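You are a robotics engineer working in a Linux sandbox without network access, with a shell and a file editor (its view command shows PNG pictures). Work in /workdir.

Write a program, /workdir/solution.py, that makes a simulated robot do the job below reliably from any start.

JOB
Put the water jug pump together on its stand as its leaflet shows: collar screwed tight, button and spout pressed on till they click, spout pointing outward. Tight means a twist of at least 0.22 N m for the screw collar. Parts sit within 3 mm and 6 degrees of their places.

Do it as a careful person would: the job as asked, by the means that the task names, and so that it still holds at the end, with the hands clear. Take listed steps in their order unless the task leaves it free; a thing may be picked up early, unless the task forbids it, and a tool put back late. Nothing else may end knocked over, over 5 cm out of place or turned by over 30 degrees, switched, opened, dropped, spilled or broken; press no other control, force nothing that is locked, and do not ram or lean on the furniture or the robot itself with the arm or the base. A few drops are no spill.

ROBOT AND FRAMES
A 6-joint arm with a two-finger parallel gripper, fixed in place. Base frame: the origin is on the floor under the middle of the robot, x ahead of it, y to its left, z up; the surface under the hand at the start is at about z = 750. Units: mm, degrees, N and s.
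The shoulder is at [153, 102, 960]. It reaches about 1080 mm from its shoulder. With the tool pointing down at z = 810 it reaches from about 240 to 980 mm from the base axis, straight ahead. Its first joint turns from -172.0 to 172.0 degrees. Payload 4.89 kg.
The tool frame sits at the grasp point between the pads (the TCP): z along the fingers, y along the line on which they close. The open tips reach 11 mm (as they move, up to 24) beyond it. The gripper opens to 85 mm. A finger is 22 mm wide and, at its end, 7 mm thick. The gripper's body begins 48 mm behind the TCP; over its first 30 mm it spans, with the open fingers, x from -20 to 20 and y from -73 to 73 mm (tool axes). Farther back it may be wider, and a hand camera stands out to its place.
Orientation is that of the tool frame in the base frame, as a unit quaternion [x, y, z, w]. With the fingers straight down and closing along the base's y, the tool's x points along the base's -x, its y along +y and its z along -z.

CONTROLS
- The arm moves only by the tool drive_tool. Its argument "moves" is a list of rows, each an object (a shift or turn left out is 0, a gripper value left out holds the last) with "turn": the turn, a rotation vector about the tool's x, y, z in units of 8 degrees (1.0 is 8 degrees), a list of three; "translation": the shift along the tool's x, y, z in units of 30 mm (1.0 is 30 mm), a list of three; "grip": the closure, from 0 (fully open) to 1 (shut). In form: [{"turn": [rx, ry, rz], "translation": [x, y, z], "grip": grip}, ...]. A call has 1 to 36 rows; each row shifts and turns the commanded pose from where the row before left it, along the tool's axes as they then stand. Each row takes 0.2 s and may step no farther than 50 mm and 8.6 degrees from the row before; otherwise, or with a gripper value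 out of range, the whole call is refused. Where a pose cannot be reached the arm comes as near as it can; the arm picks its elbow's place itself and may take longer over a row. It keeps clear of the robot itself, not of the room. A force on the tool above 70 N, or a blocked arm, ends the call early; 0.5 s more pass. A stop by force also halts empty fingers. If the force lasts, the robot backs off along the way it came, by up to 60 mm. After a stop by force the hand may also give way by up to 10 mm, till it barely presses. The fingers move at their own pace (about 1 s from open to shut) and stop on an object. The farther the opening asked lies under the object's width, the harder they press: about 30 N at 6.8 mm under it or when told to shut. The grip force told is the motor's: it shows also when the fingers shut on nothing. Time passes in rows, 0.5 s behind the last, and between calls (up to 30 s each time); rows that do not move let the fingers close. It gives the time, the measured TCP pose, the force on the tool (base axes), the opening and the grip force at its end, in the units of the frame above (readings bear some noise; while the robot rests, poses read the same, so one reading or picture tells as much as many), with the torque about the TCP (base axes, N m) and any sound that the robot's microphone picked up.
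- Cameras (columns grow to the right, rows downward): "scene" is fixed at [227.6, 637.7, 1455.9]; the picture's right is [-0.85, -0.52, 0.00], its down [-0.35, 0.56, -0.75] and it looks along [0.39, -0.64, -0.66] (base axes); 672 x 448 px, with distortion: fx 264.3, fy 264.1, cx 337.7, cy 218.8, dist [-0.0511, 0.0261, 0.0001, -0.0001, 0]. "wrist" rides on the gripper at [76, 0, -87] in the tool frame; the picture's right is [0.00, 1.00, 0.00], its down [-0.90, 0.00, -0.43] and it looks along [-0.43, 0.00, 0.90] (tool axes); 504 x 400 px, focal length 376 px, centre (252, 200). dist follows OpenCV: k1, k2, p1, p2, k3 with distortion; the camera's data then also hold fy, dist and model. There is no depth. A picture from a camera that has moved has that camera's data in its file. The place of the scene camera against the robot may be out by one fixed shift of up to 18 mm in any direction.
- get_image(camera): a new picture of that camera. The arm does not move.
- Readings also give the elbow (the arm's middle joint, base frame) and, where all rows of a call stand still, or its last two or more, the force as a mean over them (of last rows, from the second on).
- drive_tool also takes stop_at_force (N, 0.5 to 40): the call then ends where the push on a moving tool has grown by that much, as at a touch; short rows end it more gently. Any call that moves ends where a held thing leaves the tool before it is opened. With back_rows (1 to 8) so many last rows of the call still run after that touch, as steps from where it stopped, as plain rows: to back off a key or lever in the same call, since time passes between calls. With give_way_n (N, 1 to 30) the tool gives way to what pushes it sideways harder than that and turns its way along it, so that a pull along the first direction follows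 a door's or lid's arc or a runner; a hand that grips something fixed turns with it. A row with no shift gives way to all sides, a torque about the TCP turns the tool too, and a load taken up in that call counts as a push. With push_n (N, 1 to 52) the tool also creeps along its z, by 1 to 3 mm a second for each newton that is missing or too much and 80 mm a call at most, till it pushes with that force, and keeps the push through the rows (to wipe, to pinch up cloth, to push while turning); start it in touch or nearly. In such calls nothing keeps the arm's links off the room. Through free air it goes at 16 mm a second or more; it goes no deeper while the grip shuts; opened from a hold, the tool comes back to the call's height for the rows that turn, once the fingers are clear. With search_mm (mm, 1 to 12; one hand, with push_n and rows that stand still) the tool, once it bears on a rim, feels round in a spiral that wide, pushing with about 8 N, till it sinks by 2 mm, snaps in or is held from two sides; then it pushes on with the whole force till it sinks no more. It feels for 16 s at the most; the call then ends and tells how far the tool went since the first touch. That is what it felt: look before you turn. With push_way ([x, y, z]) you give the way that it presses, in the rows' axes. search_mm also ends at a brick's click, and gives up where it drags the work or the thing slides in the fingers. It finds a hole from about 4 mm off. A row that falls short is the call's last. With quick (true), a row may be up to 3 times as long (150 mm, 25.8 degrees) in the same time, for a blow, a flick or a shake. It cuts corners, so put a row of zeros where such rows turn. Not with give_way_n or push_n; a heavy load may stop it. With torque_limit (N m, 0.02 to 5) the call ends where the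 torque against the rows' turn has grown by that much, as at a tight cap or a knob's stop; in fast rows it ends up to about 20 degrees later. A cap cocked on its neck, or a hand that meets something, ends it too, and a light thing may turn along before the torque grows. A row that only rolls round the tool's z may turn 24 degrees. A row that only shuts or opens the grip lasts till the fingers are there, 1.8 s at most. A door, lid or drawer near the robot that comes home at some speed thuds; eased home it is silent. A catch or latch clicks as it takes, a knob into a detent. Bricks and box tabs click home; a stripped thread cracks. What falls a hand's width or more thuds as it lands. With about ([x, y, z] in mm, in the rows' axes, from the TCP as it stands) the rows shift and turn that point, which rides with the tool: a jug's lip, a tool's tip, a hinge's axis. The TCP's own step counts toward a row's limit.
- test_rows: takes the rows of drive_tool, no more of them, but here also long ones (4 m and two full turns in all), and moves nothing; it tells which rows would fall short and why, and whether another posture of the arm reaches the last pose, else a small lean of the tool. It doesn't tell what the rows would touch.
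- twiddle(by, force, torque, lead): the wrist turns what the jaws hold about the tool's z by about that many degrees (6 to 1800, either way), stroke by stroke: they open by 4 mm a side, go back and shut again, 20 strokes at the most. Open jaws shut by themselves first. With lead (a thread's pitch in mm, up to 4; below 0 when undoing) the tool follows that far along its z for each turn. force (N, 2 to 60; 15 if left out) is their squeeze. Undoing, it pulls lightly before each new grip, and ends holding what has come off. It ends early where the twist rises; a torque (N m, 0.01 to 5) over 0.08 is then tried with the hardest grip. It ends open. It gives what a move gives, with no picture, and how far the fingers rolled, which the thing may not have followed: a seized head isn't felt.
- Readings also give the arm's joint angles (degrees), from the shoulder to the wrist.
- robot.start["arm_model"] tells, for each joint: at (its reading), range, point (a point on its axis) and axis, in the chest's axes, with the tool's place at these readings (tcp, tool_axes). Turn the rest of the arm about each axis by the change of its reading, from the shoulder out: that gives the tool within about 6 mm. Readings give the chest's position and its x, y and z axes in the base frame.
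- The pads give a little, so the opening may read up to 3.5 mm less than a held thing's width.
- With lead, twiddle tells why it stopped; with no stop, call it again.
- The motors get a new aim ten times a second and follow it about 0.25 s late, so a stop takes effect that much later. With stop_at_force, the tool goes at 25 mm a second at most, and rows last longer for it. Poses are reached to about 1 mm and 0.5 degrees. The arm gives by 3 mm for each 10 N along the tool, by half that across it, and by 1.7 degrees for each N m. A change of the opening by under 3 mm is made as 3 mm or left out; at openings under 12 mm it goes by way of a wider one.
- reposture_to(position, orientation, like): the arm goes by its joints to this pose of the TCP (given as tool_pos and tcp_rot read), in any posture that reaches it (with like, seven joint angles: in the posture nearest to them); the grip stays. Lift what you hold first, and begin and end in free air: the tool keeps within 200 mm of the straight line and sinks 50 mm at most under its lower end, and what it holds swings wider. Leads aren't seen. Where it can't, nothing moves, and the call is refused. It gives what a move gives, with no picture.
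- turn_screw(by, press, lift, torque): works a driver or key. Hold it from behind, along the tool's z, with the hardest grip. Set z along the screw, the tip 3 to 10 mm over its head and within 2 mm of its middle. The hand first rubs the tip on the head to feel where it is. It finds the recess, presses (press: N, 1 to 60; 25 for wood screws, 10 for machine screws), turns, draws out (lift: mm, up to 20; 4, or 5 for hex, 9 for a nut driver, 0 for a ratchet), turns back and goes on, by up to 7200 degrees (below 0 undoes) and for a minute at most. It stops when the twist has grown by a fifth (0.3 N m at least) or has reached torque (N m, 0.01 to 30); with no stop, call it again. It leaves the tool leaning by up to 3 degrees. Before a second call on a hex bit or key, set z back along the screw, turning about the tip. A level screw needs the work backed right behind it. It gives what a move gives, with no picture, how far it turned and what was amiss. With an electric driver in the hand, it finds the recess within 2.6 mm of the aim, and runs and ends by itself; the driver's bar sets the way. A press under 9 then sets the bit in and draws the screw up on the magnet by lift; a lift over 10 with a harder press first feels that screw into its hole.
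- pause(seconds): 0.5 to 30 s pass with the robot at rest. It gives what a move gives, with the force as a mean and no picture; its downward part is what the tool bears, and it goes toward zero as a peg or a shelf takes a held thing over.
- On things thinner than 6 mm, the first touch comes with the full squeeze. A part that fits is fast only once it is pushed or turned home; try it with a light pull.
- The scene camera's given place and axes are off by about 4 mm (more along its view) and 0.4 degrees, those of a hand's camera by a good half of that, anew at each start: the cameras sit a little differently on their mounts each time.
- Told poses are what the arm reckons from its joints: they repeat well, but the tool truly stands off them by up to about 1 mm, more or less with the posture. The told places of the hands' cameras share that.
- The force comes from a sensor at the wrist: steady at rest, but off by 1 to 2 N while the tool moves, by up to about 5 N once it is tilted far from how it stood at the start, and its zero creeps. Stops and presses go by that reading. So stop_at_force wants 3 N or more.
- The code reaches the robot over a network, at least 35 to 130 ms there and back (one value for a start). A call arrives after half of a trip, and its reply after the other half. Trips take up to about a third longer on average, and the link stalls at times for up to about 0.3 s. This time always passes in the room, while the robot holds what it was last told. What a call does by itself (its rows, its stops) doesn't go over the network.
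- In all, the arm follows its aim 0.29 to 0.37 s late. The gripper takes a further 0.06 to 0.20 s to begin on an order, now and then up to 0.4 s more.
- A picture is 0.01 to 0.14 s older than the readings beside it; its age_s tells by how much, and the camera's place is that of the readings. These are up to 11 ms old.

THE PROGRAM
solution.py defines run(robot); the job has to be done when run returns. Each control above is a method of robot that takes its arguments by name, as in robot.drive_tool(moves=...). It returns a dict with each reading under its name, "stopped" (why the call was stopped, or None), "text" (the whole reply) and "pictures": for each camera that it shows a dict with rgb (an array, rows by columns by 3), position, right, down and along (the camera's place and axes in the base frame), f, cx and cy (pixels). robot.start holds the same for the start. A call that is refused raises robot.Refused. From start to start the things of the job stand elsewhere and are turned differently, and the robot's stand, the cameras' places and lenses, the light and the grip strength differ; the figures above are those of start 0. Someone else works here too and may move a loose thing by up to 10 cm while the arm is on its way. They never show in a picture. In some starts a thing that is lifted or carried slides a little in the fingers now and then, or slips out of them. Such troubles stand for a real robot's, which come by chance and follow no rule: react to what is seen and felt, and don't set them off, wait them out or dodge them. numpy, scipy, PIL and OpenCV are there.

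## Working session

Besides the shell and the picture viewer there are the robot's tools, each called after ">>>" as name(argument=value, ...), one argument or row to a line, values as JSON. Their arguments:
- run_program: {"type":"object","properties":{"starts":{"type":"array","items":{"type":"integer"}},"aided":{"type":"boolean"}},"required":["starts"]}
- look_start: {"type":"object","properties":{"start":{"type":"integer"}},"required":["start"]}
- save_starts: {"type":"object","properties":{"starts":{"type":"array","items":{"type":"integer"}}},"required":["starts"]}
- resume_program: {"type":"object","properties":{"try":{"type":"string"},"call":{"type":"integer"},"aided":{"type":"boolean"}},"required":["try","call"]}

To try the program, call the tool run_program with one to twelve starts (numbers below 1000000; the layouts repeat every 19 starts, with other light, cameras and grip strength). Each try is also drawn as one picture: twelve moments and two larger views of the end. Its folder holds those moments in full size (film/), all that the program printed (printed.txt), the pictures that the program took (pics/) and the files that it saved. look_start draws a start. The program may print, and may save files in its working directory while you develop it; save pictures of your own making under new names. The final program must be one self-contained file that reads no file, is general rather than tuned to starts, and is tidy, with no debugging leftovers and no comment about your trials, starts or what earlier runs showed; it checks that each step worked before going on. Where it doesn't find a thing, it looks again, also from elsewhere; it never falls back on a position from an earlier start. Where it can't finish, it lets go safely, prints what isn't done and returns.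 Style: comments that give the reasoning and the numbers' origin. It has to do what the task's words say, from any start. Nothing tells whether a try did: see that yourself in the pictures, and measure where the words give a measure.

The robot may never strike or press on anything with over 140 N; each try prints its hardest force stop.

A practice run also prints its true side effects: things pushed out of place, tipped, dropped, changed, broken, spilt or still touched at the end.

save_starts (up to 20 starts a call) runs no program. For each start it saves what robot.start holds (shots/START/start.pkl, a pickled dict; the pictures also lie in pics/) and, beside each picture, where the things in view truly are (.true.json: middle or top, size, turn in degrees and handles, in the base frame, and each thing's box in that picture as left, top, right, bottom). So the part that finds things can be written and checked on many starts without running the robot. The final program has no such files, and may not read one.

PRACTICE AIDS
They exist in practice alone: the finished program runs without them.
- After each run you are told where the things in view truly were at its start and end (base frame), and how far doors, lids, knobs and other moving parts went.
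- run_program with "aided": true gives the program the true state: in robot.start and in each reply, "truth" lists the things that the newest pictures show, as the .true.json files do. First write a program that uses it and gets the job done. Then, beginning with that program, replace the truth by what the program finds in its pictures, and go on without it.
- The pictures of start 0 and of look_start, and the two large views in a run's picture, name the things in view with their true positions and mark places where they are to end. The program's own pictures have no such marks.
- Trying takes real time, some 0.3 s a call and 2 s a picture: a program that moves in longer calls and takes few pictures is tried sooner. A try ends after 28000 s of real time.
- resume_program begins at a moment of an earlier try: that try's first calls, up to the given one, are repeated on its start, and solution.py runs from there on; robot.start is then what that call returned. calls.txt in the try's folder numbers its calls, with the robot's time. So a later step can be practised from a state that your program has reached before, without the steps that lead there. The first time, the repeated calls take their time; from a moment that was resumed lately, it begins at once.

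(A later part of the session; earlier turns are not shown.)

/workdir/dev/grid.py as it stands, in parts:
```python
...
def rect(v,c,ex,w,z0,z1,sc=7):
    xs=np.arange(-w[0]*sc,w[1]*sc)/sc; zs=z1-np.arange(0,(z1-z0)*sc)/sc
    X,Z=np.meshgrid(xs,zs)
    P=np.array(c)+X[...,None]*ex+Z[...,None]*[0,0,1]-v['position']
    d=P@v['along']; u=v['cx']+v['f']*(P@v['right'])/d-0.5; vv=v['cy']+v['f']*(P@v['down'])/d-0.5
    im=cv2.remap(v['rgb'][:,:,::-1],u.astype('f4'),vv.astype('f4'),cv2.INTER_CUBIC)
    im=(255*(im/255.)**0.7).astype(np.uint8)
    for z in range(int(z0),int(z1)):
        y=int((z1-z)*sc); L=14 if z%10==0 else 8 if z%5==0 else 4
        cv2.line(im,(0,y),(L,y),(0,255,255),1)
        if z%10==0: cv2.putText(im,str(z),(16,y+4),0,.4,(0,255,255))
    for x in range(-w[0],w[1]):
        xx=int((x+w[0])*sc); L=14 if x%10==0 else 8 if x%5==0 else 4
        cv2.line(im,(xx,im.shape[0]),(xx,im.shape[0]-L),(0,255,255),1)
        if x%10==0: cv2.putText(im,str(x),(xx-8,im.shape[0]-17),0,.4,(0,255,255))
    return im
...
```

View /workdir/pics/a.png

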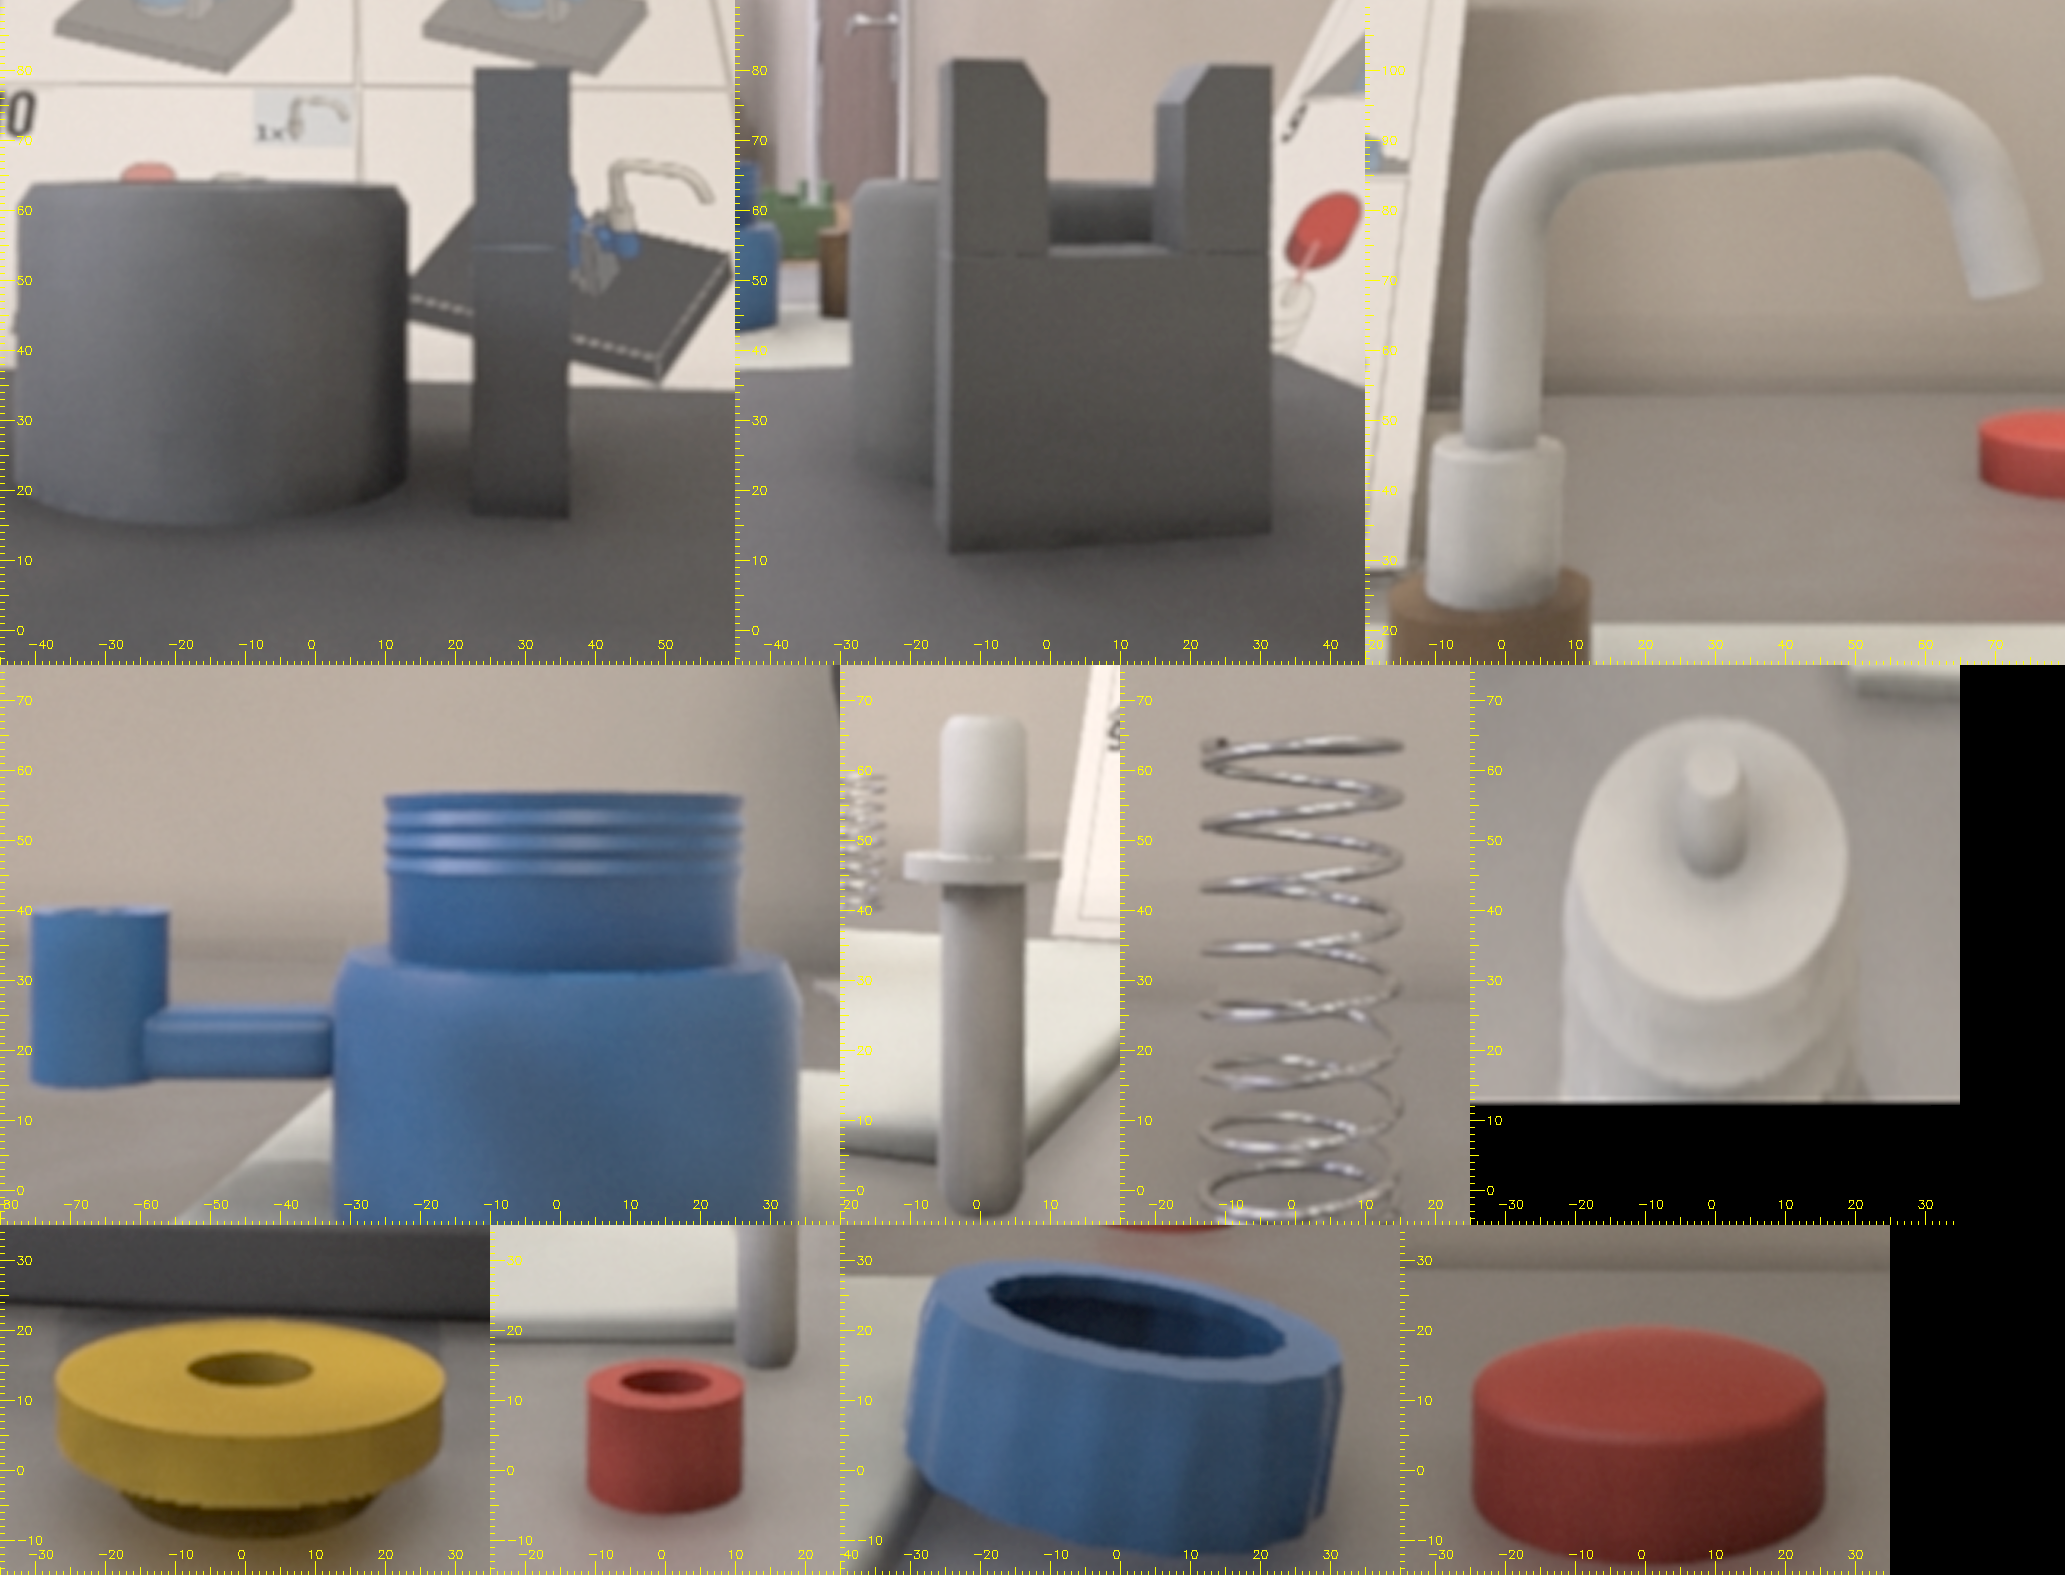

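View /workdir/pics/b.png

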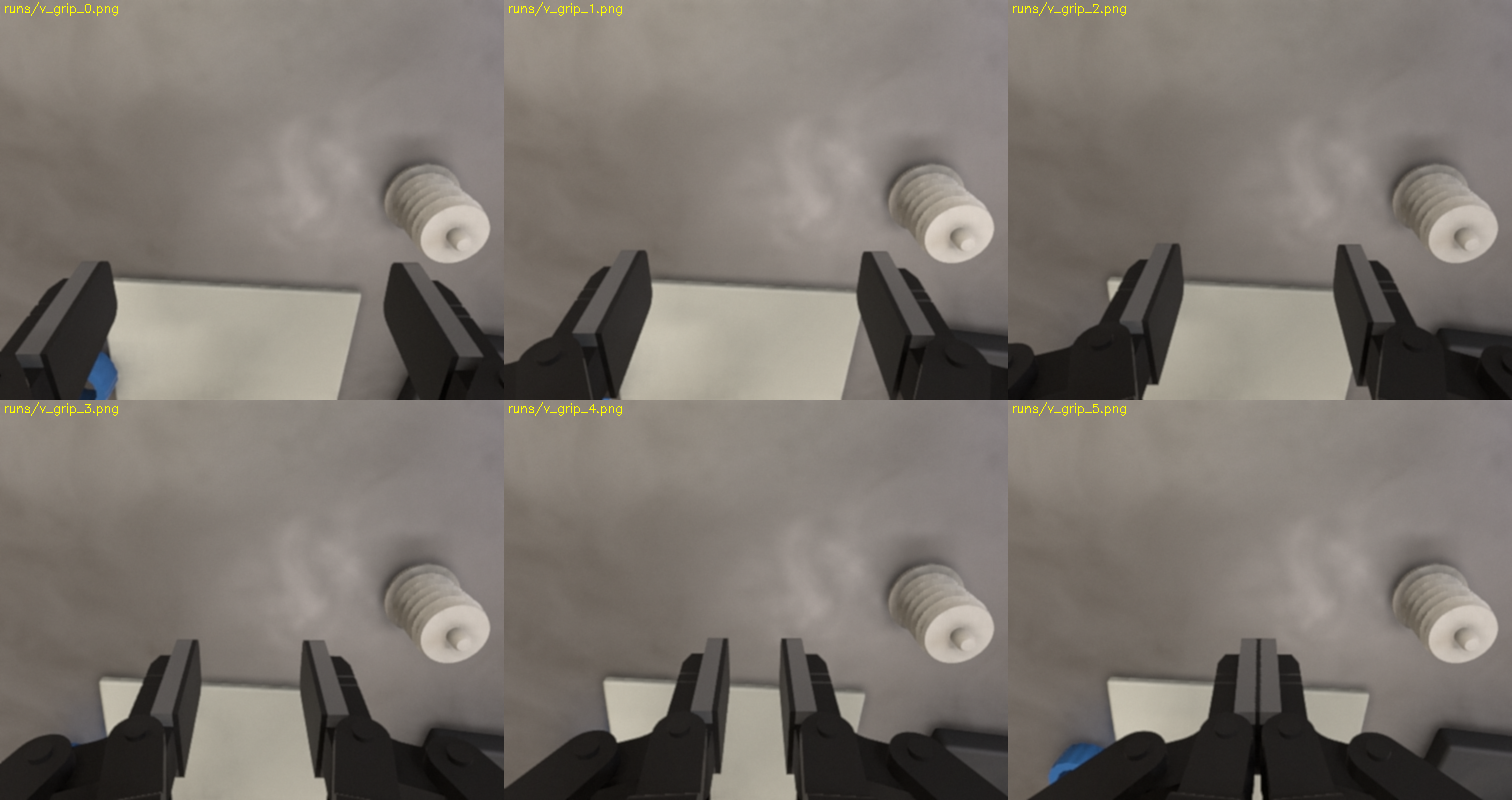

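```bash
cd /workdir; mkdir -p src; cat > src/a_geom.py <<'E'
import cv2
import numpy as np
from scipy.spatial.transform import Rotation

# ---------------------------------------------------------------------------
# Poses are 4 x 4 matrices; lengths in mm, angles in degrees.
# ---------------------------------------------------------------------------
EX, EY, EZ = np.eye(3)


def pose(at=(0, 0, 0), turn=None):
    m = np.eye(4)
    m[:3, 3] = at
    if turn is not None:
        m[:3, :3] = turn
    return m


def spin(vector):
    return Rotation.from_rotvec(vector, degrees=True).as_matrix()


def turn_of(matrix):
    return Rotation.from_matrix(matrix[:3, :3]).as_rotvec(degrees=True)


def inv(m):
    return pose(-m[:3, :3].T @ m[:3, 3], m[:3, :3].T)


def apply(m, points):
    return np.asarray(points, float) @ m[:3, :3].T + m[:3, 3]


def norm(v):
    return np.linalg.norm(v, axis=-1)


def unit(v):
    return v / np.maximum(norm(v), 1e-9)[..., None]


def wrap(angle):
    return (angle + 180.0) % 360.0 - 180.0


def heading(v):
    return float(np.degrees(np.arctan2(v[1], v[0])))


def angle_between(a, b):
    return float(np.degrees(np.arctan2(norm(np.cross(a, b)), a @ b)))


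def swing(a, b):
    """The shortest turn that takes direction a to direction b."""
    return spin(unit(np.cross(a, b)) * angle_between(a, b))


def tilt_of(m):
    return angle_between(m[:3, 2], EZ)


def upright(at, yaw=0.0):
    return pose(at, spin(EZ * yaw))

E
cat > src/b_shape.py <<'E'

# ---------------------------------------------------------------------------
# Shapes: what a thing's outline looks like from any side.
# ---------------------------------------------------------------------------
class Shape:
    """A rigid thing made of turned pieces, prisms and pipes."""
    SPACING = 2.5  # between outline points, about 5 px in a close view

    def __init__(self):
        self.creases = np.zeros((0, 6))  # sharp edges: point, tangent
        self.hoops = np.zeros((0, 8))    # round walls: middle, axis, radius, slope
        self.skin = np.zeros((0, 3))     # points all over the surface
        self.solids = []
        self.voxels = None

    def _along(self, a, b):
        count = max(1, round(norm(b - a) / self.SPACING))
        return a + ((np.arange(count) + 0.5) / count)[:, None] * (b - a)

    def _circle(self, radius):
        count = max(8, round(2 * np.pi * radius / self.SPACING))
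        a = np.arange(count) * 2 * np.pi / count
        return np.c_[np.cos(a), np.sin(a), 0 * a]

    def _add_solid(self, polygon, coordinates, extra=lambda p: True):
        # Shrunk by half a millimetre, so that an edge does not hide itself.
        low = polygon.min(0) - 2
        mask = np.zeros(((polygon.max(0) + 2 - low) * 4).astype(int)[::-1], np.uint8)
        cv2.fillPoly(mask, [np.round((polygon - low) * 4).astype(np.int32)], 1)
        mask = cv2.erode(mask, np.ones((7, 7), np.uint8))

        def inside(p):
            i = np.clip(np.round((coordinates(p) - low) * 4).astype(int), 0, np.array(mask.shape[::-1]) - 1)
            return (mask[i[:, 1], i[:, 0]] > 0) & extra(p)
        self.solids.append(inside)

    def lathe(self, profile, rims, at=(0, 0, 0)):
        """A turned piece. profile: (r, z) corners, anticlockwise; rims: those that show as edges."""
        profile, at = np.array(profile, float), np.array(at, float)
        for r, z in rims:
            u = self._circle(r)
            self.creases = np.r_[self.creases, np.c_[at + r * u + z * EZ, np.cross(EZ, u)]]
        for a, b in zip(profile, np.roll(profile, -1, 0)):
            for r, z in self._along(a, b):
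                self.skin = np.r_[self.skin, at + r * self._circle(r) + z * EZ]
                if r > 0 and b[1] - a[1] > 0.5 * norm(b - a) and norm(b - a) > 1.9:
                    self.hoops = np.r_[self.hoops, [[*(at + z * EZ), *EZ, r, (b[0] - a[0]) / (b[1] - a[1])]]]
        self._add_solid(np.where(profile == 0, [-2, 0], profile),
                        lambda p: np.c_[norm((p - at)[:, :2]), (p - at)[:, 2]])
        return self

    def prism(self, section, x0, x1, edges=True):
        """A bar along x with the given (y, z) section."""
        section = np.array(section, float)
        for a, b in zip(section, np.roll(section, -1, 0)):
            for p, q in (([x0, *a], [x0, *b]), ([x1, *a], [x1, *b]), ([x0, *a], [x1, *a])):
                points = self._along(np.array(p), np.array(q))
                self.skin = np.r_[self.skin, points]
                if edges:
                    self.creases = np.r_[self.creases, np.c_[points, 0 * points + unit(np.subtract(q, p))]]
        self._add_solid(section, lambda p: p[:, 1:], lambda p: (p[:, 0] > x0 + 0.7) & (p[:, 0] < x1 - 0.7))
        return self

    def pipe(self, path, radius):
        """A round pipe along a line of points."""
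        path = np.array(path, float)
        for a, b in zip(path[:-1], path[1:]):
            axis = unit(b - a)
            for middle in self._along(a, b):
                self.hoops = np.r_[self.hoops, [[*middle, *axis, radius, 0]]]
                self.skin = np.r_[self.skin, middle + radius * self._circle(radius) @ swing(EZ, axis).T]
            self.solids.append(lambda p, a=a, axis=axis, length=norm(b - a): norm(
                p - a - np.clip((p - a) @ axis, 0, length)[:, None] * axis) < radius - 0.8)
        return self

    def holds(self, points):
        """Which points (shape's frame) lie in the material."""
        if self.voxels is None:
            self.low = np.floor(self.skin.min(0)) - 2
            size = (np.ceil(self.skin.max(0)) + 3 - self.low).astype(int)
            cells = np.indices(size).reshape(3, -1).T + self.low
            self.voxels = np.any([solid(cells) for solid in self.solids], 0).reshape(size)
        i = np.clip(np.round(points - self.low).astype(int), 0, np.array(self.voxels.shape) - 1)
        return self.voxels[i[..., 0], i[..., 1], i[..., 2]]

    def hides(self, points, eye):
        """Which points this shape hides from the eye (all in the shape's frame)."""
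        low, high = self.skin.min(0), self.skin.max(0)
        ray = unit(eye - points)
        near, far = np.sort([(low - points) / (ray + 1e-9), (high - points) / (ray + 1e-9)], 0)
        near, far = np.maximum(near.max(1), 1.2), np.minimum(far.min(1), norm(eye - points))
        hidden, some = np.zeros(len(points), bool), far > near
        if some.any():
            steps = np.minimum(near[some, None] + np.arange(0, (far - near).max(), 1.2), far[some, None])
            hidden[some] = self.holds(points[some, None] + steps[..., None] * ray[some, None]).any(1)
        return hidden

    def outline(self, eye):
        """Points and tangents of all edges that the eye (shape's frame) sees."""
        middle, axis, radius, slope = self.hoops[:, :3], self.hoops[:, 3:6], self.hoops[:, 6], self.hoops[:, 7]
        height = ((eye - middle) * axis).sum(1)
        across = eye - middle - height[:, None] * axis
        cosine = (radius + slope * height) / np.maximum(norm(across), 1e-6)  # where a ray grazes the wall
        grazed, edges = np.abs(cosine) < 0.95, [self.creases]
        for side in (1, -1):
            sine = side * np.sqrt(np.maximum(1 - cosine ** 2, 0))
            out = cosine[:, None] * unit(across) + sine[:, None] * np.cross(axis, unit(across))
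            edges.append(np.c_[middle + radius[:, None] * out, unit(axis + slope[:, None] * out)][grazed])
        edges = np.concatenate(edges)
        edges = edges[~self.hides(edges[:, :3], eye)]
        return edges[:, :3], edges[:, 3:]

E
cat > src/c_parts.py <<'E'

def bar(half_width, z0, z1):
    return [(-half_width, z0), (half_width, z0), (half_width, z1), (-half_width, z1)]


STAND = (Shape().lathe([(21, 20), (27.5, 20), (27.5, 62), (26, 64), (22, 64), (21, 60)], [(26, 64), (22, 64), (27.5, 20)])
         .prism([(-21, 20), (21, 20), (21, 80), (11, 80), (8, 75), (8, 55), (-8, 55), (-8, 75), (-11, 80), (-21, 80)], 38, 50))
BUNG = Shape().lathe([(8.7, 0), (17.5, 0), (19.5, 8), (26.5, 8), (26.5, 16), (8.7, 16)],
                     [(26.5, 16), (8.7, 16), (26.5, 8), (17.5, 0), (8.7, 0)])
BODY = (Shape().lathe([(28.5, 0), (32, 0), (32, 30), (30, 34), (24.5, 34), (24.5, 57), (22, 57), (22, 34), (8, 34), (6.5, 31), (6.5, 28), (28.5, 28)],
                      [(24.5, 57), (22, 57), (32, 0), (30, 34), (8, 34), (6.5, 31), (22, 34), (24.5, 34)])
        .lathe([(0, 16), (9.5, 16), (9.5, 40), (6.5, 40), (6.5, 20), (0, 20)], [(9.5, 40), (6.5, 40), (9.5, 16)], at=(65, 0, 0))
        .prism(bar(6.5, 16, 26), 32, 56))
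RISER = Shape().lathe([(0, 0), (4.5, 0), (6, 3), (6, 44), (11, 44), (11, 47), (6, 47), (6, 66), (5, 68), (0, 68)],
                      [(4, 68), (11, 47), (11, 44), (4.5, 0)])
RING = Shape().lathe([(6.5, 0), (11, 0), (11, 14), (6.5, 14)], [(11, 14), (6.5, 14), (11, 0), (6.5, 0)])
BELLOWS = Shape().lathe([(17, 0), (24.5, 0), (24.5, 3), (19, 3)] + [(r, z + dz) for z in (4, 13, 22, 31, 40) for r, dz in ((17.5, 0), (20, 4.5))]
                        + [(17.5, 49), (19, 51), (19, 53), (4.5, 53), (4.5, 64), (0, 64), (0, 50), (17, 50)],
                        [(24.5, 0), (24.5, 3), (19, 53), (4.5, 64)] + [(20, z + 4.5) for z in (4, 13, 22, 31, 40)])
COLLAR = Shape().lathe([(25.5, 0), (29, 0), (29, 20), (21.3, 20), (21.3, 17), (25.5, 17)], [(29, 20), (21.3, 20), (29, 0), (25.5, 0)])
BUTTON = Shape().lathe([(0, 0), (24.5, 0), (24.5, 15), (23, 16.5), (12, 18.3), (0, 19)], [(24.5, 0), (24.2, 15.5)])
E
cat > src/d_vision.py <<'E'

# ---------------------------------------------------------------------------
# Seeing: shapes are fitted to the edges in pictures of the hand camera.
# ---------------------------------------------------------------------------
class View:
    """One picture with its camera, its brightness slopes and the pixels that the fingers cover."""

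    def __init__(self, picture, gap=None):
        self.rgb, self.f = picture["rgb"], picture["f"]
        self.centre = np.array([picture["cx"], picture["cy"]]) - 0.5  # pixel middles lie at whole numbers
        axes = np.array([picture[k] for k in ("right", "down", "along")]).T
        self.told = pose(picture["position"], Rotation.from_matrix(axes).as_matrix())
        self.camera = self.told
        image = cv2.GaussianBlur(self.rgb.astype(np.float32), (0, 0), 0.7)
        image *= 128 / np.percentile(image, 60)
        self.slope = [cv2.Sobel(image, -1, 1 - k, k, scale=1 / 8) for k in (0, 1)]
        # The median slope is that of the grain; an edge counts half when it is 3 times as steep.
        self.faint = max(3 * float(np.median(norm(self.slope[0]))), 2.5)
        self.clear = np.zeros(self.rgb.shape[:2], np.uint8)
        self.clear[2:-2, 2:-2] = 1

    def pixels(self, points):
        """Pixels of points given in the camera's frame."""
        return self.centre + self.f * points[..., :2] / np.maximum(points[..., 2:], 1.0)

    def shows(self, uv):
        i = np.clip(np.round(uv).astype(int), 0, np.array(self.clear.shape[::-1]) - 1)
        return self.clear[i[..., 1], i[..., 0]] > 0

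    def edges(self, shape, place, others=()):
        """The visible outline of a shape at a place in the camera's frame: points, pixels, normals."""
        points, tangents = shape.outline(inv(place)[:3, 3])
        points, tangents = apply(place, points), tangents @ place[:3, :3].T
        uv = self.pixels(points)
        run = self.pixels(points + 0.1 * tangents) - uv
        keep = self.shows(uv) & (norm(run) > 0.03 * self.f / points[:, 2])  # not seen end on
        for other, where in others:
            back = inv(where) @ self.camera
            keep[keep] = ~other.hides(apply(back, points[keep]), back[:3, 3])
        return points[keep], uv[keep], unit(run[keep])[:, ::-1] * [1, -1]

    def across(self, uv, normals, offsets):
        """How steep the picture is along each normal, less what it is across: (points, offsets)."""
        tangents = normals[:, ::-1] * [-1, 1]
        at = (uv[:, None, None] + offsets[:, None, None] * normals[:, None, None]
              + np.array([-1.5, 0, 1.5])[:, None] * tangents[:, None, None]).astype(np.float32)
        gx, gy = (cv2.remap(s, at.reshape(len(uv), -1, 2), None, cv2.INTER_LINEAR)
                  .reshape(len(uv), len(offsets), 3, 3).mean(2) for s in self.slope)
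        nx, ny = normals[:, 0, None, None], normals[:, 1, None, None]
        return np.maximum(norm(gx * nx + gy * ny) - norm(gx * ny - gy * nx), 0)

    def match(self, uv, normals, reach):
        """For each outline pixel the offset to the likeliest edge nearby, and how clear that is (0 to 1)."""
        offsets = np.arange(-reach - 1, reach + 1.01, 0.5)
        g = self.across(uv, normals, offsets)
        before, mid, after = g[:, :-2], g[:, 1:-1], g[:, 2:]
        clarity = mid ** 2 / (mid ** 2 + self.faint ** 2) * ((mid >= before) & (mid > after))
        merit = clarity * mid ** 0.25 * np.exp(-(offsets[1:-1] / reach) ** 2 * 1.5)
        pick = np.arange(len(uv)), merit.argmax(1)
        bend = np.minimum(before[pick] - 2 * mid[pick] + after[pick], -1e-6)
        return offsets[1:-1][pick[1]] + np.clip(0.25 * (before - after)[pick] / bend, -0.3, 0.3), clarity[pick]


def adjust(shape, views, place, spread, reaches=(8, 5, 3, 2, 2), others=()):
    """Least squares on the edges. place(x, view) is the shape's pose in that view's camera;
    x starts at 0 with the given spread. Returns x and the share of the outline that lies on edges."""
    spread = np.array(spread, float)
    x, share = np.zeros(len(spread)), 0.0
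    for reach in reaches:
        rows, misses, clarity = [], [], []
        for view in views:
            now = place(x, view)
            points, uv, normals = view.edges(shape, now, others)
            if len(uv) < 8:
                continue
            own = apply(inv(now), points)
            rows.append(np.array([((view.pixels(apply(place(x + d, view), own)) - uv) * normals).sum(1) / 0.01
                                  for d in 0.01 * np.eye(len(x))]).T)
            miss, clear = view.match(uv, normals, reach)
            misses.append(miss)
            clarity.append(clear)
        if not rows:
            return x, 0.0
        rows, misses, clarity = map(np.concatenate, (rows, misses, clarity))
        step = np.zeros(len(x))
        for _ in range(5):
            # Neighbouring points err together, hence the factor 0.25 against the spread.
            weight = 0.25 * clarity / (1 + ((misses - rows @ step) / (0.3 * reach)) ** 2) / (0.3 * reach) ** 2
            step = np.linalg.solve(rows.T * weight @ rows + np.diag(spread ** -2.0),
                                   rows.T @ (weight * misses) - x / spread ** 2)
        x = x + step
        share = float(np.mean(clarity * np.exp(-((misses - rows @ step) / 1.2) ** 2)))
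    return x, share


def nudged(start, x, middle):
    """A pose shifted by x[:3] and turned by x[3:6] (its own axes) about a point of its own."""
    return start @ pose(middle + x[:3], spin(x[3:6])) @ pose(-middle)


def fit(shape, views, start, spread=(10, 10, 10, 15, 15, 15), **options):
    """The pose near start in which the shape fits the views best, and the share that fits."""
    middle = EZ * shape.skin[:, 2].mean()
    x, share = adjust(shape, views, lambda x, view: inv(view.camera) @ nudged(start, x, middle), spread, **options)
    return nudged(start, x, middle), share

E
cat > dev/lib.py <<'E'
import glob,pickle,json,time,sys,os
for _f in sorted(glob.glob('/workdir/src/[a-e]_*.py')): exec(compile(open(_f).read(),_f,'exec'))
def overlay(view,items,sc=3,pad=12,others=(),gamma=0.75):
    pts=[view.edges(s,inv(view.camera)@T,others)[1] for s,T in items]
    allp=np.concatenate(pts)
    if not len(allp): return np.zeros((50,50,3),np.uint8)
    lo=np.maximum(allp.min(0)-pad,0).astype(int); hi=(allp.max(0)+pad).astype(int)
    im=view.rgb[lo[1]:hi[1],lo[0]:hi[0],::-1]
    im=cv2.resize((255*(im/255.)**gamma).astype(np.uint8),None,fx=sc,fy=sc,interpolation=cv2.INTER_CUBIC)
    for k,uv in enumerate(pts):
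        for p in uv: cv2.circle(im,tuple(np.round(((p-lo+0.5)*sc-0.5)*8).astype(int)),8,[(0,255,0),(255,0,255),(0,255,255)][k%3],-1,cv2.LINE_AA,3)
    return im[::-1,::-1].copy()
def sheet(ims,out,W=1900):
    rows=[[]]
    for i in ims:
        if sum(j.shape[1] for j in rows[-1])+i.shape[1]>W and rows[-1]: rows.append([])
        rows[-1].append(i)
    R=[]
    for r in rows:
        h=max(i.shape[0] for i in r); x=np.hstack([np.pad(i,((0,h-i.shape[0]),(0,0),(0,0))) for i in r]); R.append(x)
    w=max(r.shape[1] for r in R)
    cv2.imwrite(out,np.vstack([np.pad(r,((0,0),(0,w-r.shape[1]),(0,0))) for r in R]))
np.set_printoptions(precision=2,suppress=True,linewidth=160)
E
cat > dev/cal0.py <<'E'
exec(open('/workdir/dev/lib.py').read())
S=pickle.load(open('runs/006_start1/views.pkl','rb'))
V=[View(S['cal',k]) for k in range(14)]
T0=upright((686,79,750),-98)@pose((-15,0,0))
ims=[]
for v in V:
    t=time.time();T,sh=fit(STAND,[v],T0,spread=(5,5,5,.01,.01,3),reaches=(10,8,5,3,2,2)); print(T[:3,3],heading(T[:3,0]),sh,v.faint,time.time()-t)
    ims.append(overlay(v,[(STAND,T)]))
sheet(ims[:7:2]+ims[7::3],'pics/a.png')
E
python3 dev/cal0.py
```

```text
[688.4   94.69 749.76] -100.48952067849761 0.4102648813353595 2.5 0.05400657653808594
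[687.61  94.94 749.91] -98.09222343662285 0.42375495371243127 2.5 0.02191925048828125
[686.93  93.99 750.56] -98.16290288242848 0.40518634250174446 2.5 0.02152109146118164
[688.07  94.42 749.45] -98.75454425636356 0.5124611543334978 2.5 0.023040771484375
[687.79  94.19 748.64] -97.43157296233112 0.4833922877740637 2.5 0.01958012580871582
[688.94  94.9  747.45] -98.29849417872612 0.45097883510749026 2.5 0.019492626190185547
[689.16  94.47 749.11] -98.44227947725047 0.495370926547641 2.5 0.020339012145996094
[688.78  94.36 746.01] -98.51777052152491 0.4140499410966115 2.5 0.019845962524414062
[687.95  94.86 746.76] -98.27174987896758 0.46958364970253913 2.5 0.01938772201538086
[688.35  93.74 743.68] -98.12622704570806 0.42491015420082134 2.5 0.019220829010009766
[687.01  93.95 748.78] -98.34839440727121 0.5165272163691442 2.5 0.01781296730041504
[687.1   94.   747.88] -97.39456359796459 0.5358090099769458 2.5 0.01694774627685547
[687.85  94.08 746.98] -97.11156403299015 0.46655323249000635 2.5 0.016739368438720703
[689.28  93.99 747.81] -98.36490456648328 0.5072668573356032 2.5 0.017841815948486328
```

View /workdir/pics/a.png

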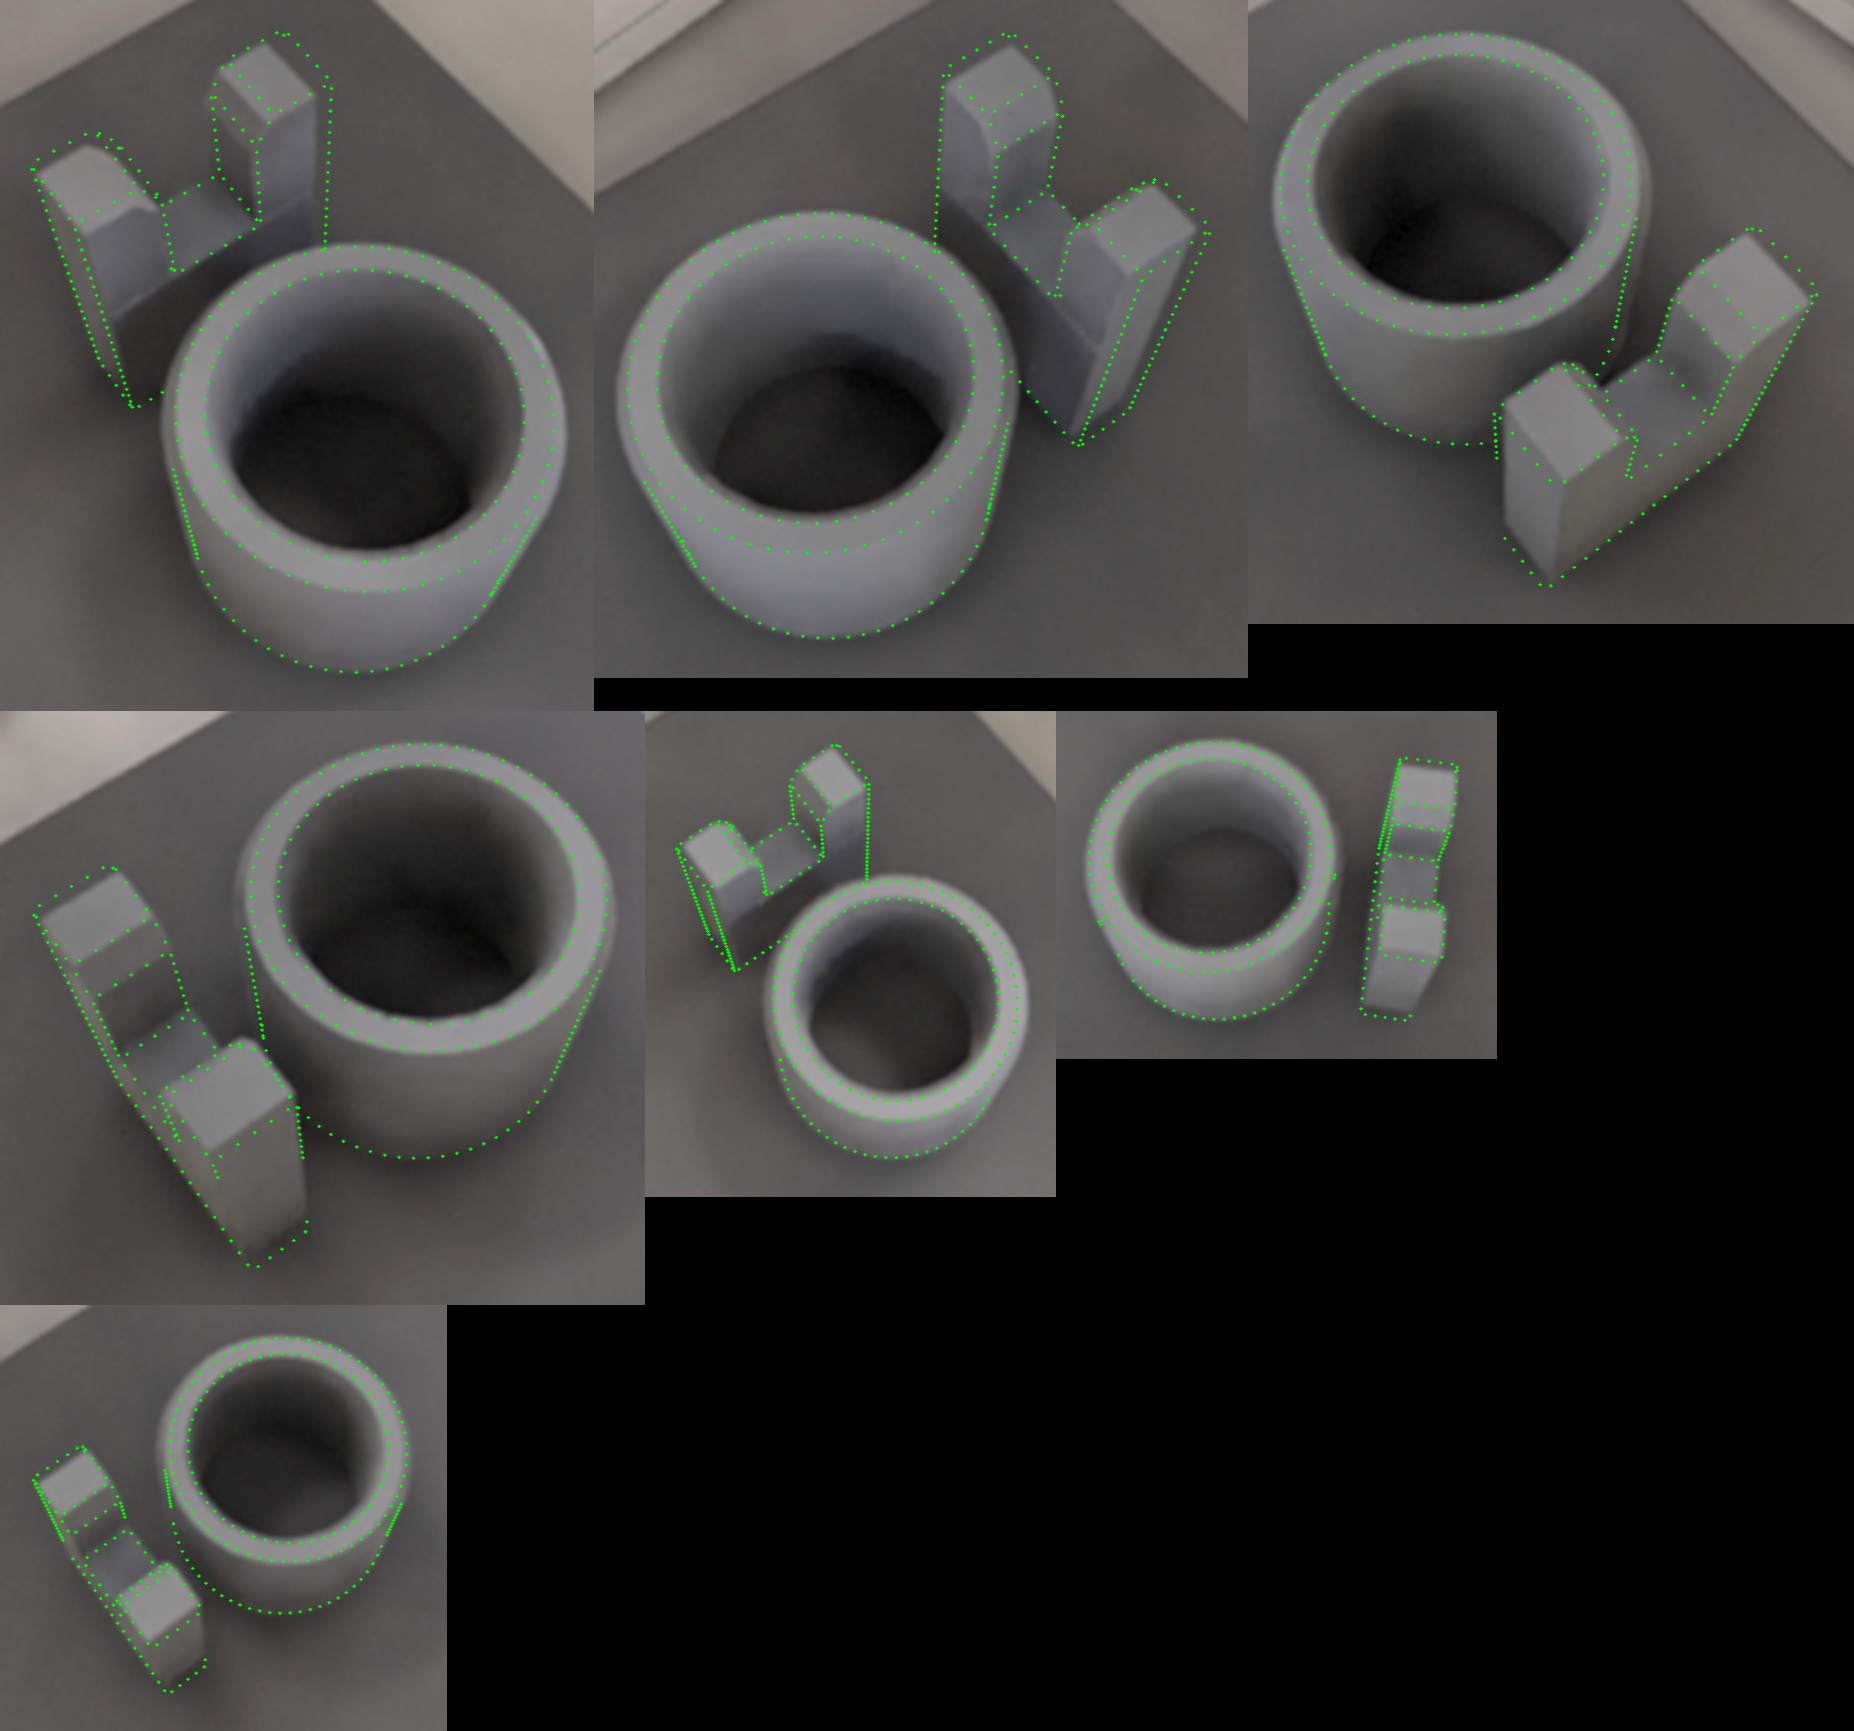

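```bash
cd /workdir; python3 - <<'E'
s=open('src/b_shape.py').read()
a=s.index("    def _add_solid"); b=s.index("    def lathe")
s=s[:a]+'''    @staticmethod
    def _section(polygon):
        """A test for points in a polygon that is shrunk by 0.5 mm, so that an edge does not hide itself."""
        low = polygon.min(0) - 2
        mask = np.zeros(((polygon.max(0) + 2 - low) * 4).astype(int)[::-1], np.uint8)
        cv2.fillPoly(mask, [np.round((polygon - low) * 4).astype(np.int32)], 1)
        mask = cv2.erode(mask, np.ones((5, 5), np.uint8)) > 0
        return lambda a, b: mask[np.clip((b - low[1]) * 4 + 0.5, 0, mask.shape[0] - 1).astype(int),
                                 np.clip((a - low[0]) * 4 + 0.5, 0, mask.shape[1] - 1).astype(int)]

'''+s[b:]
a=s.index("        self._add_solid(np.where"); b=s.index("        return self\n\n    def prism")
s=s[:a]+'''        within = self._section(np.where(profile == 0, [-2, 0], profile))
        self.solids.append(lambda p: within(np.hypot(p[..., 0] - at[0], p[..., 1] - at[1]), p[..., 2] - at[2]))
'''+s[b:]
a=s.index("        self._add_solid(section"); b=s.index("        return self\n\n    def pipe")
s=s[:a]+'''        within = self._section(section)
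        self.solids.append(lambda p: within(p[..., 1], p[..., 2]) & (p[..., 0] > x0 + 0.5) & (p[..., 0] < x1 - 0.5))
'''+s[b:]
a=s.index("    def pipe"); b=s.index("    def hides")
s=s[:a]+'''    def pipe(self, path, radius, solid=True):
        """A round pipe along a line of points."""
        path = np.array(path, float)
        middles = []
        for a, b in zip(path[:-1], path[1:]):
            axis = unit(b - a)
            for middle in self._along(a, b):
                middles.append(middle)
                self.hoops = np.r_[self.hoops, [[*middle, *axis, radius, 0]]]
                self.skin = np.r_[self.skin, middle + radius * self._circle(radius) @ swing(EZ, axis).T]
        if solid:
            tree = cKDTree(middles[1:-1])
            self.solids.append(lambda p: tree.query(p, distance_upper_bound=radius)[0] < radius - 0.5)
        return self

    def holds(self, points):
        """Which points (shape's frame) lie in the material."""
        return np.any([solid(points) for solid in self.solids] + [np.zeros(points.shape[:-1], bool)], 0)

'''+s[b:]
s=s.replace("        self.voxels = None\n","")
open('src/b_shape.py','w').write(s)
s=open('src/a_geom.py').read()
s=s.replace("from scipy.spatial.transform","from scipy.spatial import cKDTree\nfrom scipy.spatial.transform")
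open('src/a_geom.py','w').write(s)
E
cat > dev/geo.py <<'E'
exec(open('/workdir/dev/lib.py').read())
def geofit(build,par,views,T0,free=None,cal=None,pose_spread=(5,5,5,.01,.01,3),reaches=(6,4,3,3,2,2,2,2),jit=0.3,psig=1.5,fixz=False):
    """par dict; returns par, T, cal"""
    par=dict(par); free=list(par) if free is None else free; p0=dict(par)
    docal=cal is None
    c=np.zeros(6) if docal else np.array(cal); x=np.zeros(6); J=np.zeros((len(views),3))
    def place(x,c,j,v): return inv(pose(j)@v.told@pose(c[:3],spin(c[3:])))@nudged(T0,x,np.zeros(3))
    for reach in reaches:
        sh=build(par); alt=[build({**par,k:par[k]+0.1}) for k in free]
        A=[];M=[];C=[]
        for i,v in enumerate(views):
            now=place(x,c,J[i],v); pts,uv,n=v.edges(sh,now)
            if len(uv)<5: continue
            own=apply(inv(now),pts)
            d=lambda T:((v.pixels(apply(T,own))-uv)*n).sum(1)/0.01
            a=np.zeros((len(uv),12+3*len(views)+len(free)))
            for k in range(6):
                e=np.eye(6)[k]*.01
                a[:,k]=d(place(x+e,c,J[i],v)); a[:,6+k]=d(place(x,c+e,J[i],v))*docal
            for k in range(3): a[:,12+3*i+k]=d(place(x,c,J[i]+np.eye(3)[k]*.01,v))
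            for k,s2 in enumerate(alt):
                p2,uv2,n2=v.edges(s2,now)
                dd,ii=cKDTree(np.c_[p2,3*np.abs(n2)]).query(np.c_[pts,3*np.abs(n)])
                g=((uv2[ii]-uv)*n).sum(1)/0.1
                a[:,12+3*len(views)+k]=np.where(dd<0.3,g,0)
            m,cl=v.match(uv,n,reach); A.append(a);M.append(m);C.append(cl)
        A,M,C=map(np.concatenate,(A,M,C))
        sp=np.r_[pose_spread,[3,3,3,.5,.5,.5],[jit]*3*len(views),[psig]*len(free)]
        cur=np.r_[x,c*docal,J.ravel(),[par[k]-p0[k] for k in free]]; st=np.zeros(len(sp))
        for _ in range(6):
            w=0.25*C/(1+((M-A@st)/(.3*reach))**2)/(.3*reach)**2
            H=A.T*w@A+np.diag(sp**-2.)
            st=np.linalg.solve(H,A.T@(w*M)-cur/sp**2)
        x=x+st[:6]; c=c+st[6:12]*docal; J=J+st[12:12+3*len(views)].reshape(-1,3)
        for k,s in zip(free,st[12+3*len(views):]): par[k]+=s
    sd=np.sqrt(np.diag(np.linalg.inv(H)))
    print('share',np.mean(C*np.exp(-((M-A@st)/1.2)**2)).round(2),'cal',c,sd[6:12] if docal else '','jit rms',J.std(0))
    print(' '.join(f'{k}={par[k]:.2f}({s:.2f})' for k,s in zip(free,sd[12+3*len(views):])))
    T=nudged(T0,x,np.zeros(3)); print('pose',T[:3,3],heading(T[:3,0]),tilt_of(T))
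    for v,j in zip(views,J): v.camera=pose(j)@v.told@pose(c[:3],spin(c[3:]))
    return par,T,c,J
S6=pickle.load(open('runs/006_start1/views.pkl','rb')); S4=pickle.load(open('runs/004_start1/views.pkl','rb'))
def vs(n): return [View(v) for S in (S4,S6) for k,v in S.items() if k[0]==n]
E
cat > dev/cal1.py <<'E'
exec(open('/workdir/dev/geo.py').read())
V=vs('cal')+vs('pump stand')
def build(p):
    g=type('o',(),p)
    return (Shape().lathe([(g.ri, g.zb), (g.ro, g.zb), (g.ro, g.zc), (g.rto, g.zt), (g.rti, g.zt), (g.ri, g.zt-3)], [(g.rto, g.zt), (g.rti, g.zt), (g.ro, g.zb),(g.ro,g.zc)])
         .prism([(-g.w, g.zb), (g.w, g.zb), (g.w, 80), (g.c, 80), (g.s, g.zs), (g.s, g.zf), (-g.s, g.zf), (-g.s, g.zs), (-g.c, 80), (-g.w, 80)], g.x0, g.x1)
         .prism([(-75,0),(75,0),(75,g.zb),(-75,g.zb)],g.bx-95,g.bx+95))
par=dict(ri=20.5,zb=20,ro=27.5,zc=62,rto=26,zt=64,rti=21.5,w=20,c=10.5,s=7.7,zs=75,zf=55,x0=37,x1=49,bx=15)
par,T,c,J=geofit(build,par,V,upright((686,79,750),-98)@pose((-15,0,0)))
print(J)
sheet([overlay(v,[(build(par),T)],sc=2) for v in (V[0],V[3],V[6],V[14],V[17],V[21])],'pics/a.png',2100)
E
time python3 dev/cal1.py
```

```text
share 0.75 cal [ 0.79  1.1   0.88 -0.23 -0.08 -0.26] [0.11 0.15 0.17 0.02 0.02 0.03] jit rms [0.22 0.19 0.25]
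ri=20.50(1.50) zb=23.07(0.07) ro=27.75(0.02) zc=62.27(0.09) rto=25.99(0.05) zt=65.20(0.06) rti=21.20(0.06) w=19.15(0.03) c=10.79(0.06) s=7.84(0.04) zs=75.41(0.13) zf=57.81(0.11) x0=36.30(0.04) x1=48.48(0.04) bx=15.24(0.03)
pose [688.06  93.67 750.82] -97.9278015056881 0.0030105777729007486
[[ 0.02  0.16 -0.2 ]
 [ 0.04  0.11 -0.06]
 [ 0.15  0.11 -0.47]
 [ 0.19 -0.16 -0.48]
 [ 0.22 -0.01 -0.11]
 [-0.   -0.08  0.18]
 [-0.17  0.06 -0.3 ]
 [-0.18  0.32  0.06]
 [ 0.1   0.18  0.26]
 [ 0.05 -0.13  0.07]
 [ 0.2   0.39 -0.16]
 [ 0.12 -0.05  0.12]
 [-0.16 -0.16  0.25]
 [ 0.11  0.13  0.13]
 [-0.64  0.2   0.12]
 [-0.1  -0.05 -0.07]
 [ 0.26 -0.03  0.24]
 [ 0.   -0.07  0.49]
 [ 0.36 -0.44 -0.26]
 [-0.41 -0.04 -0.12]
 [-0.01 -0.09 -0.05]
 [-0.15 -0.35  0.33]]
real	0m14.347s
user	0m14.997s
sys	0m0.567s
```

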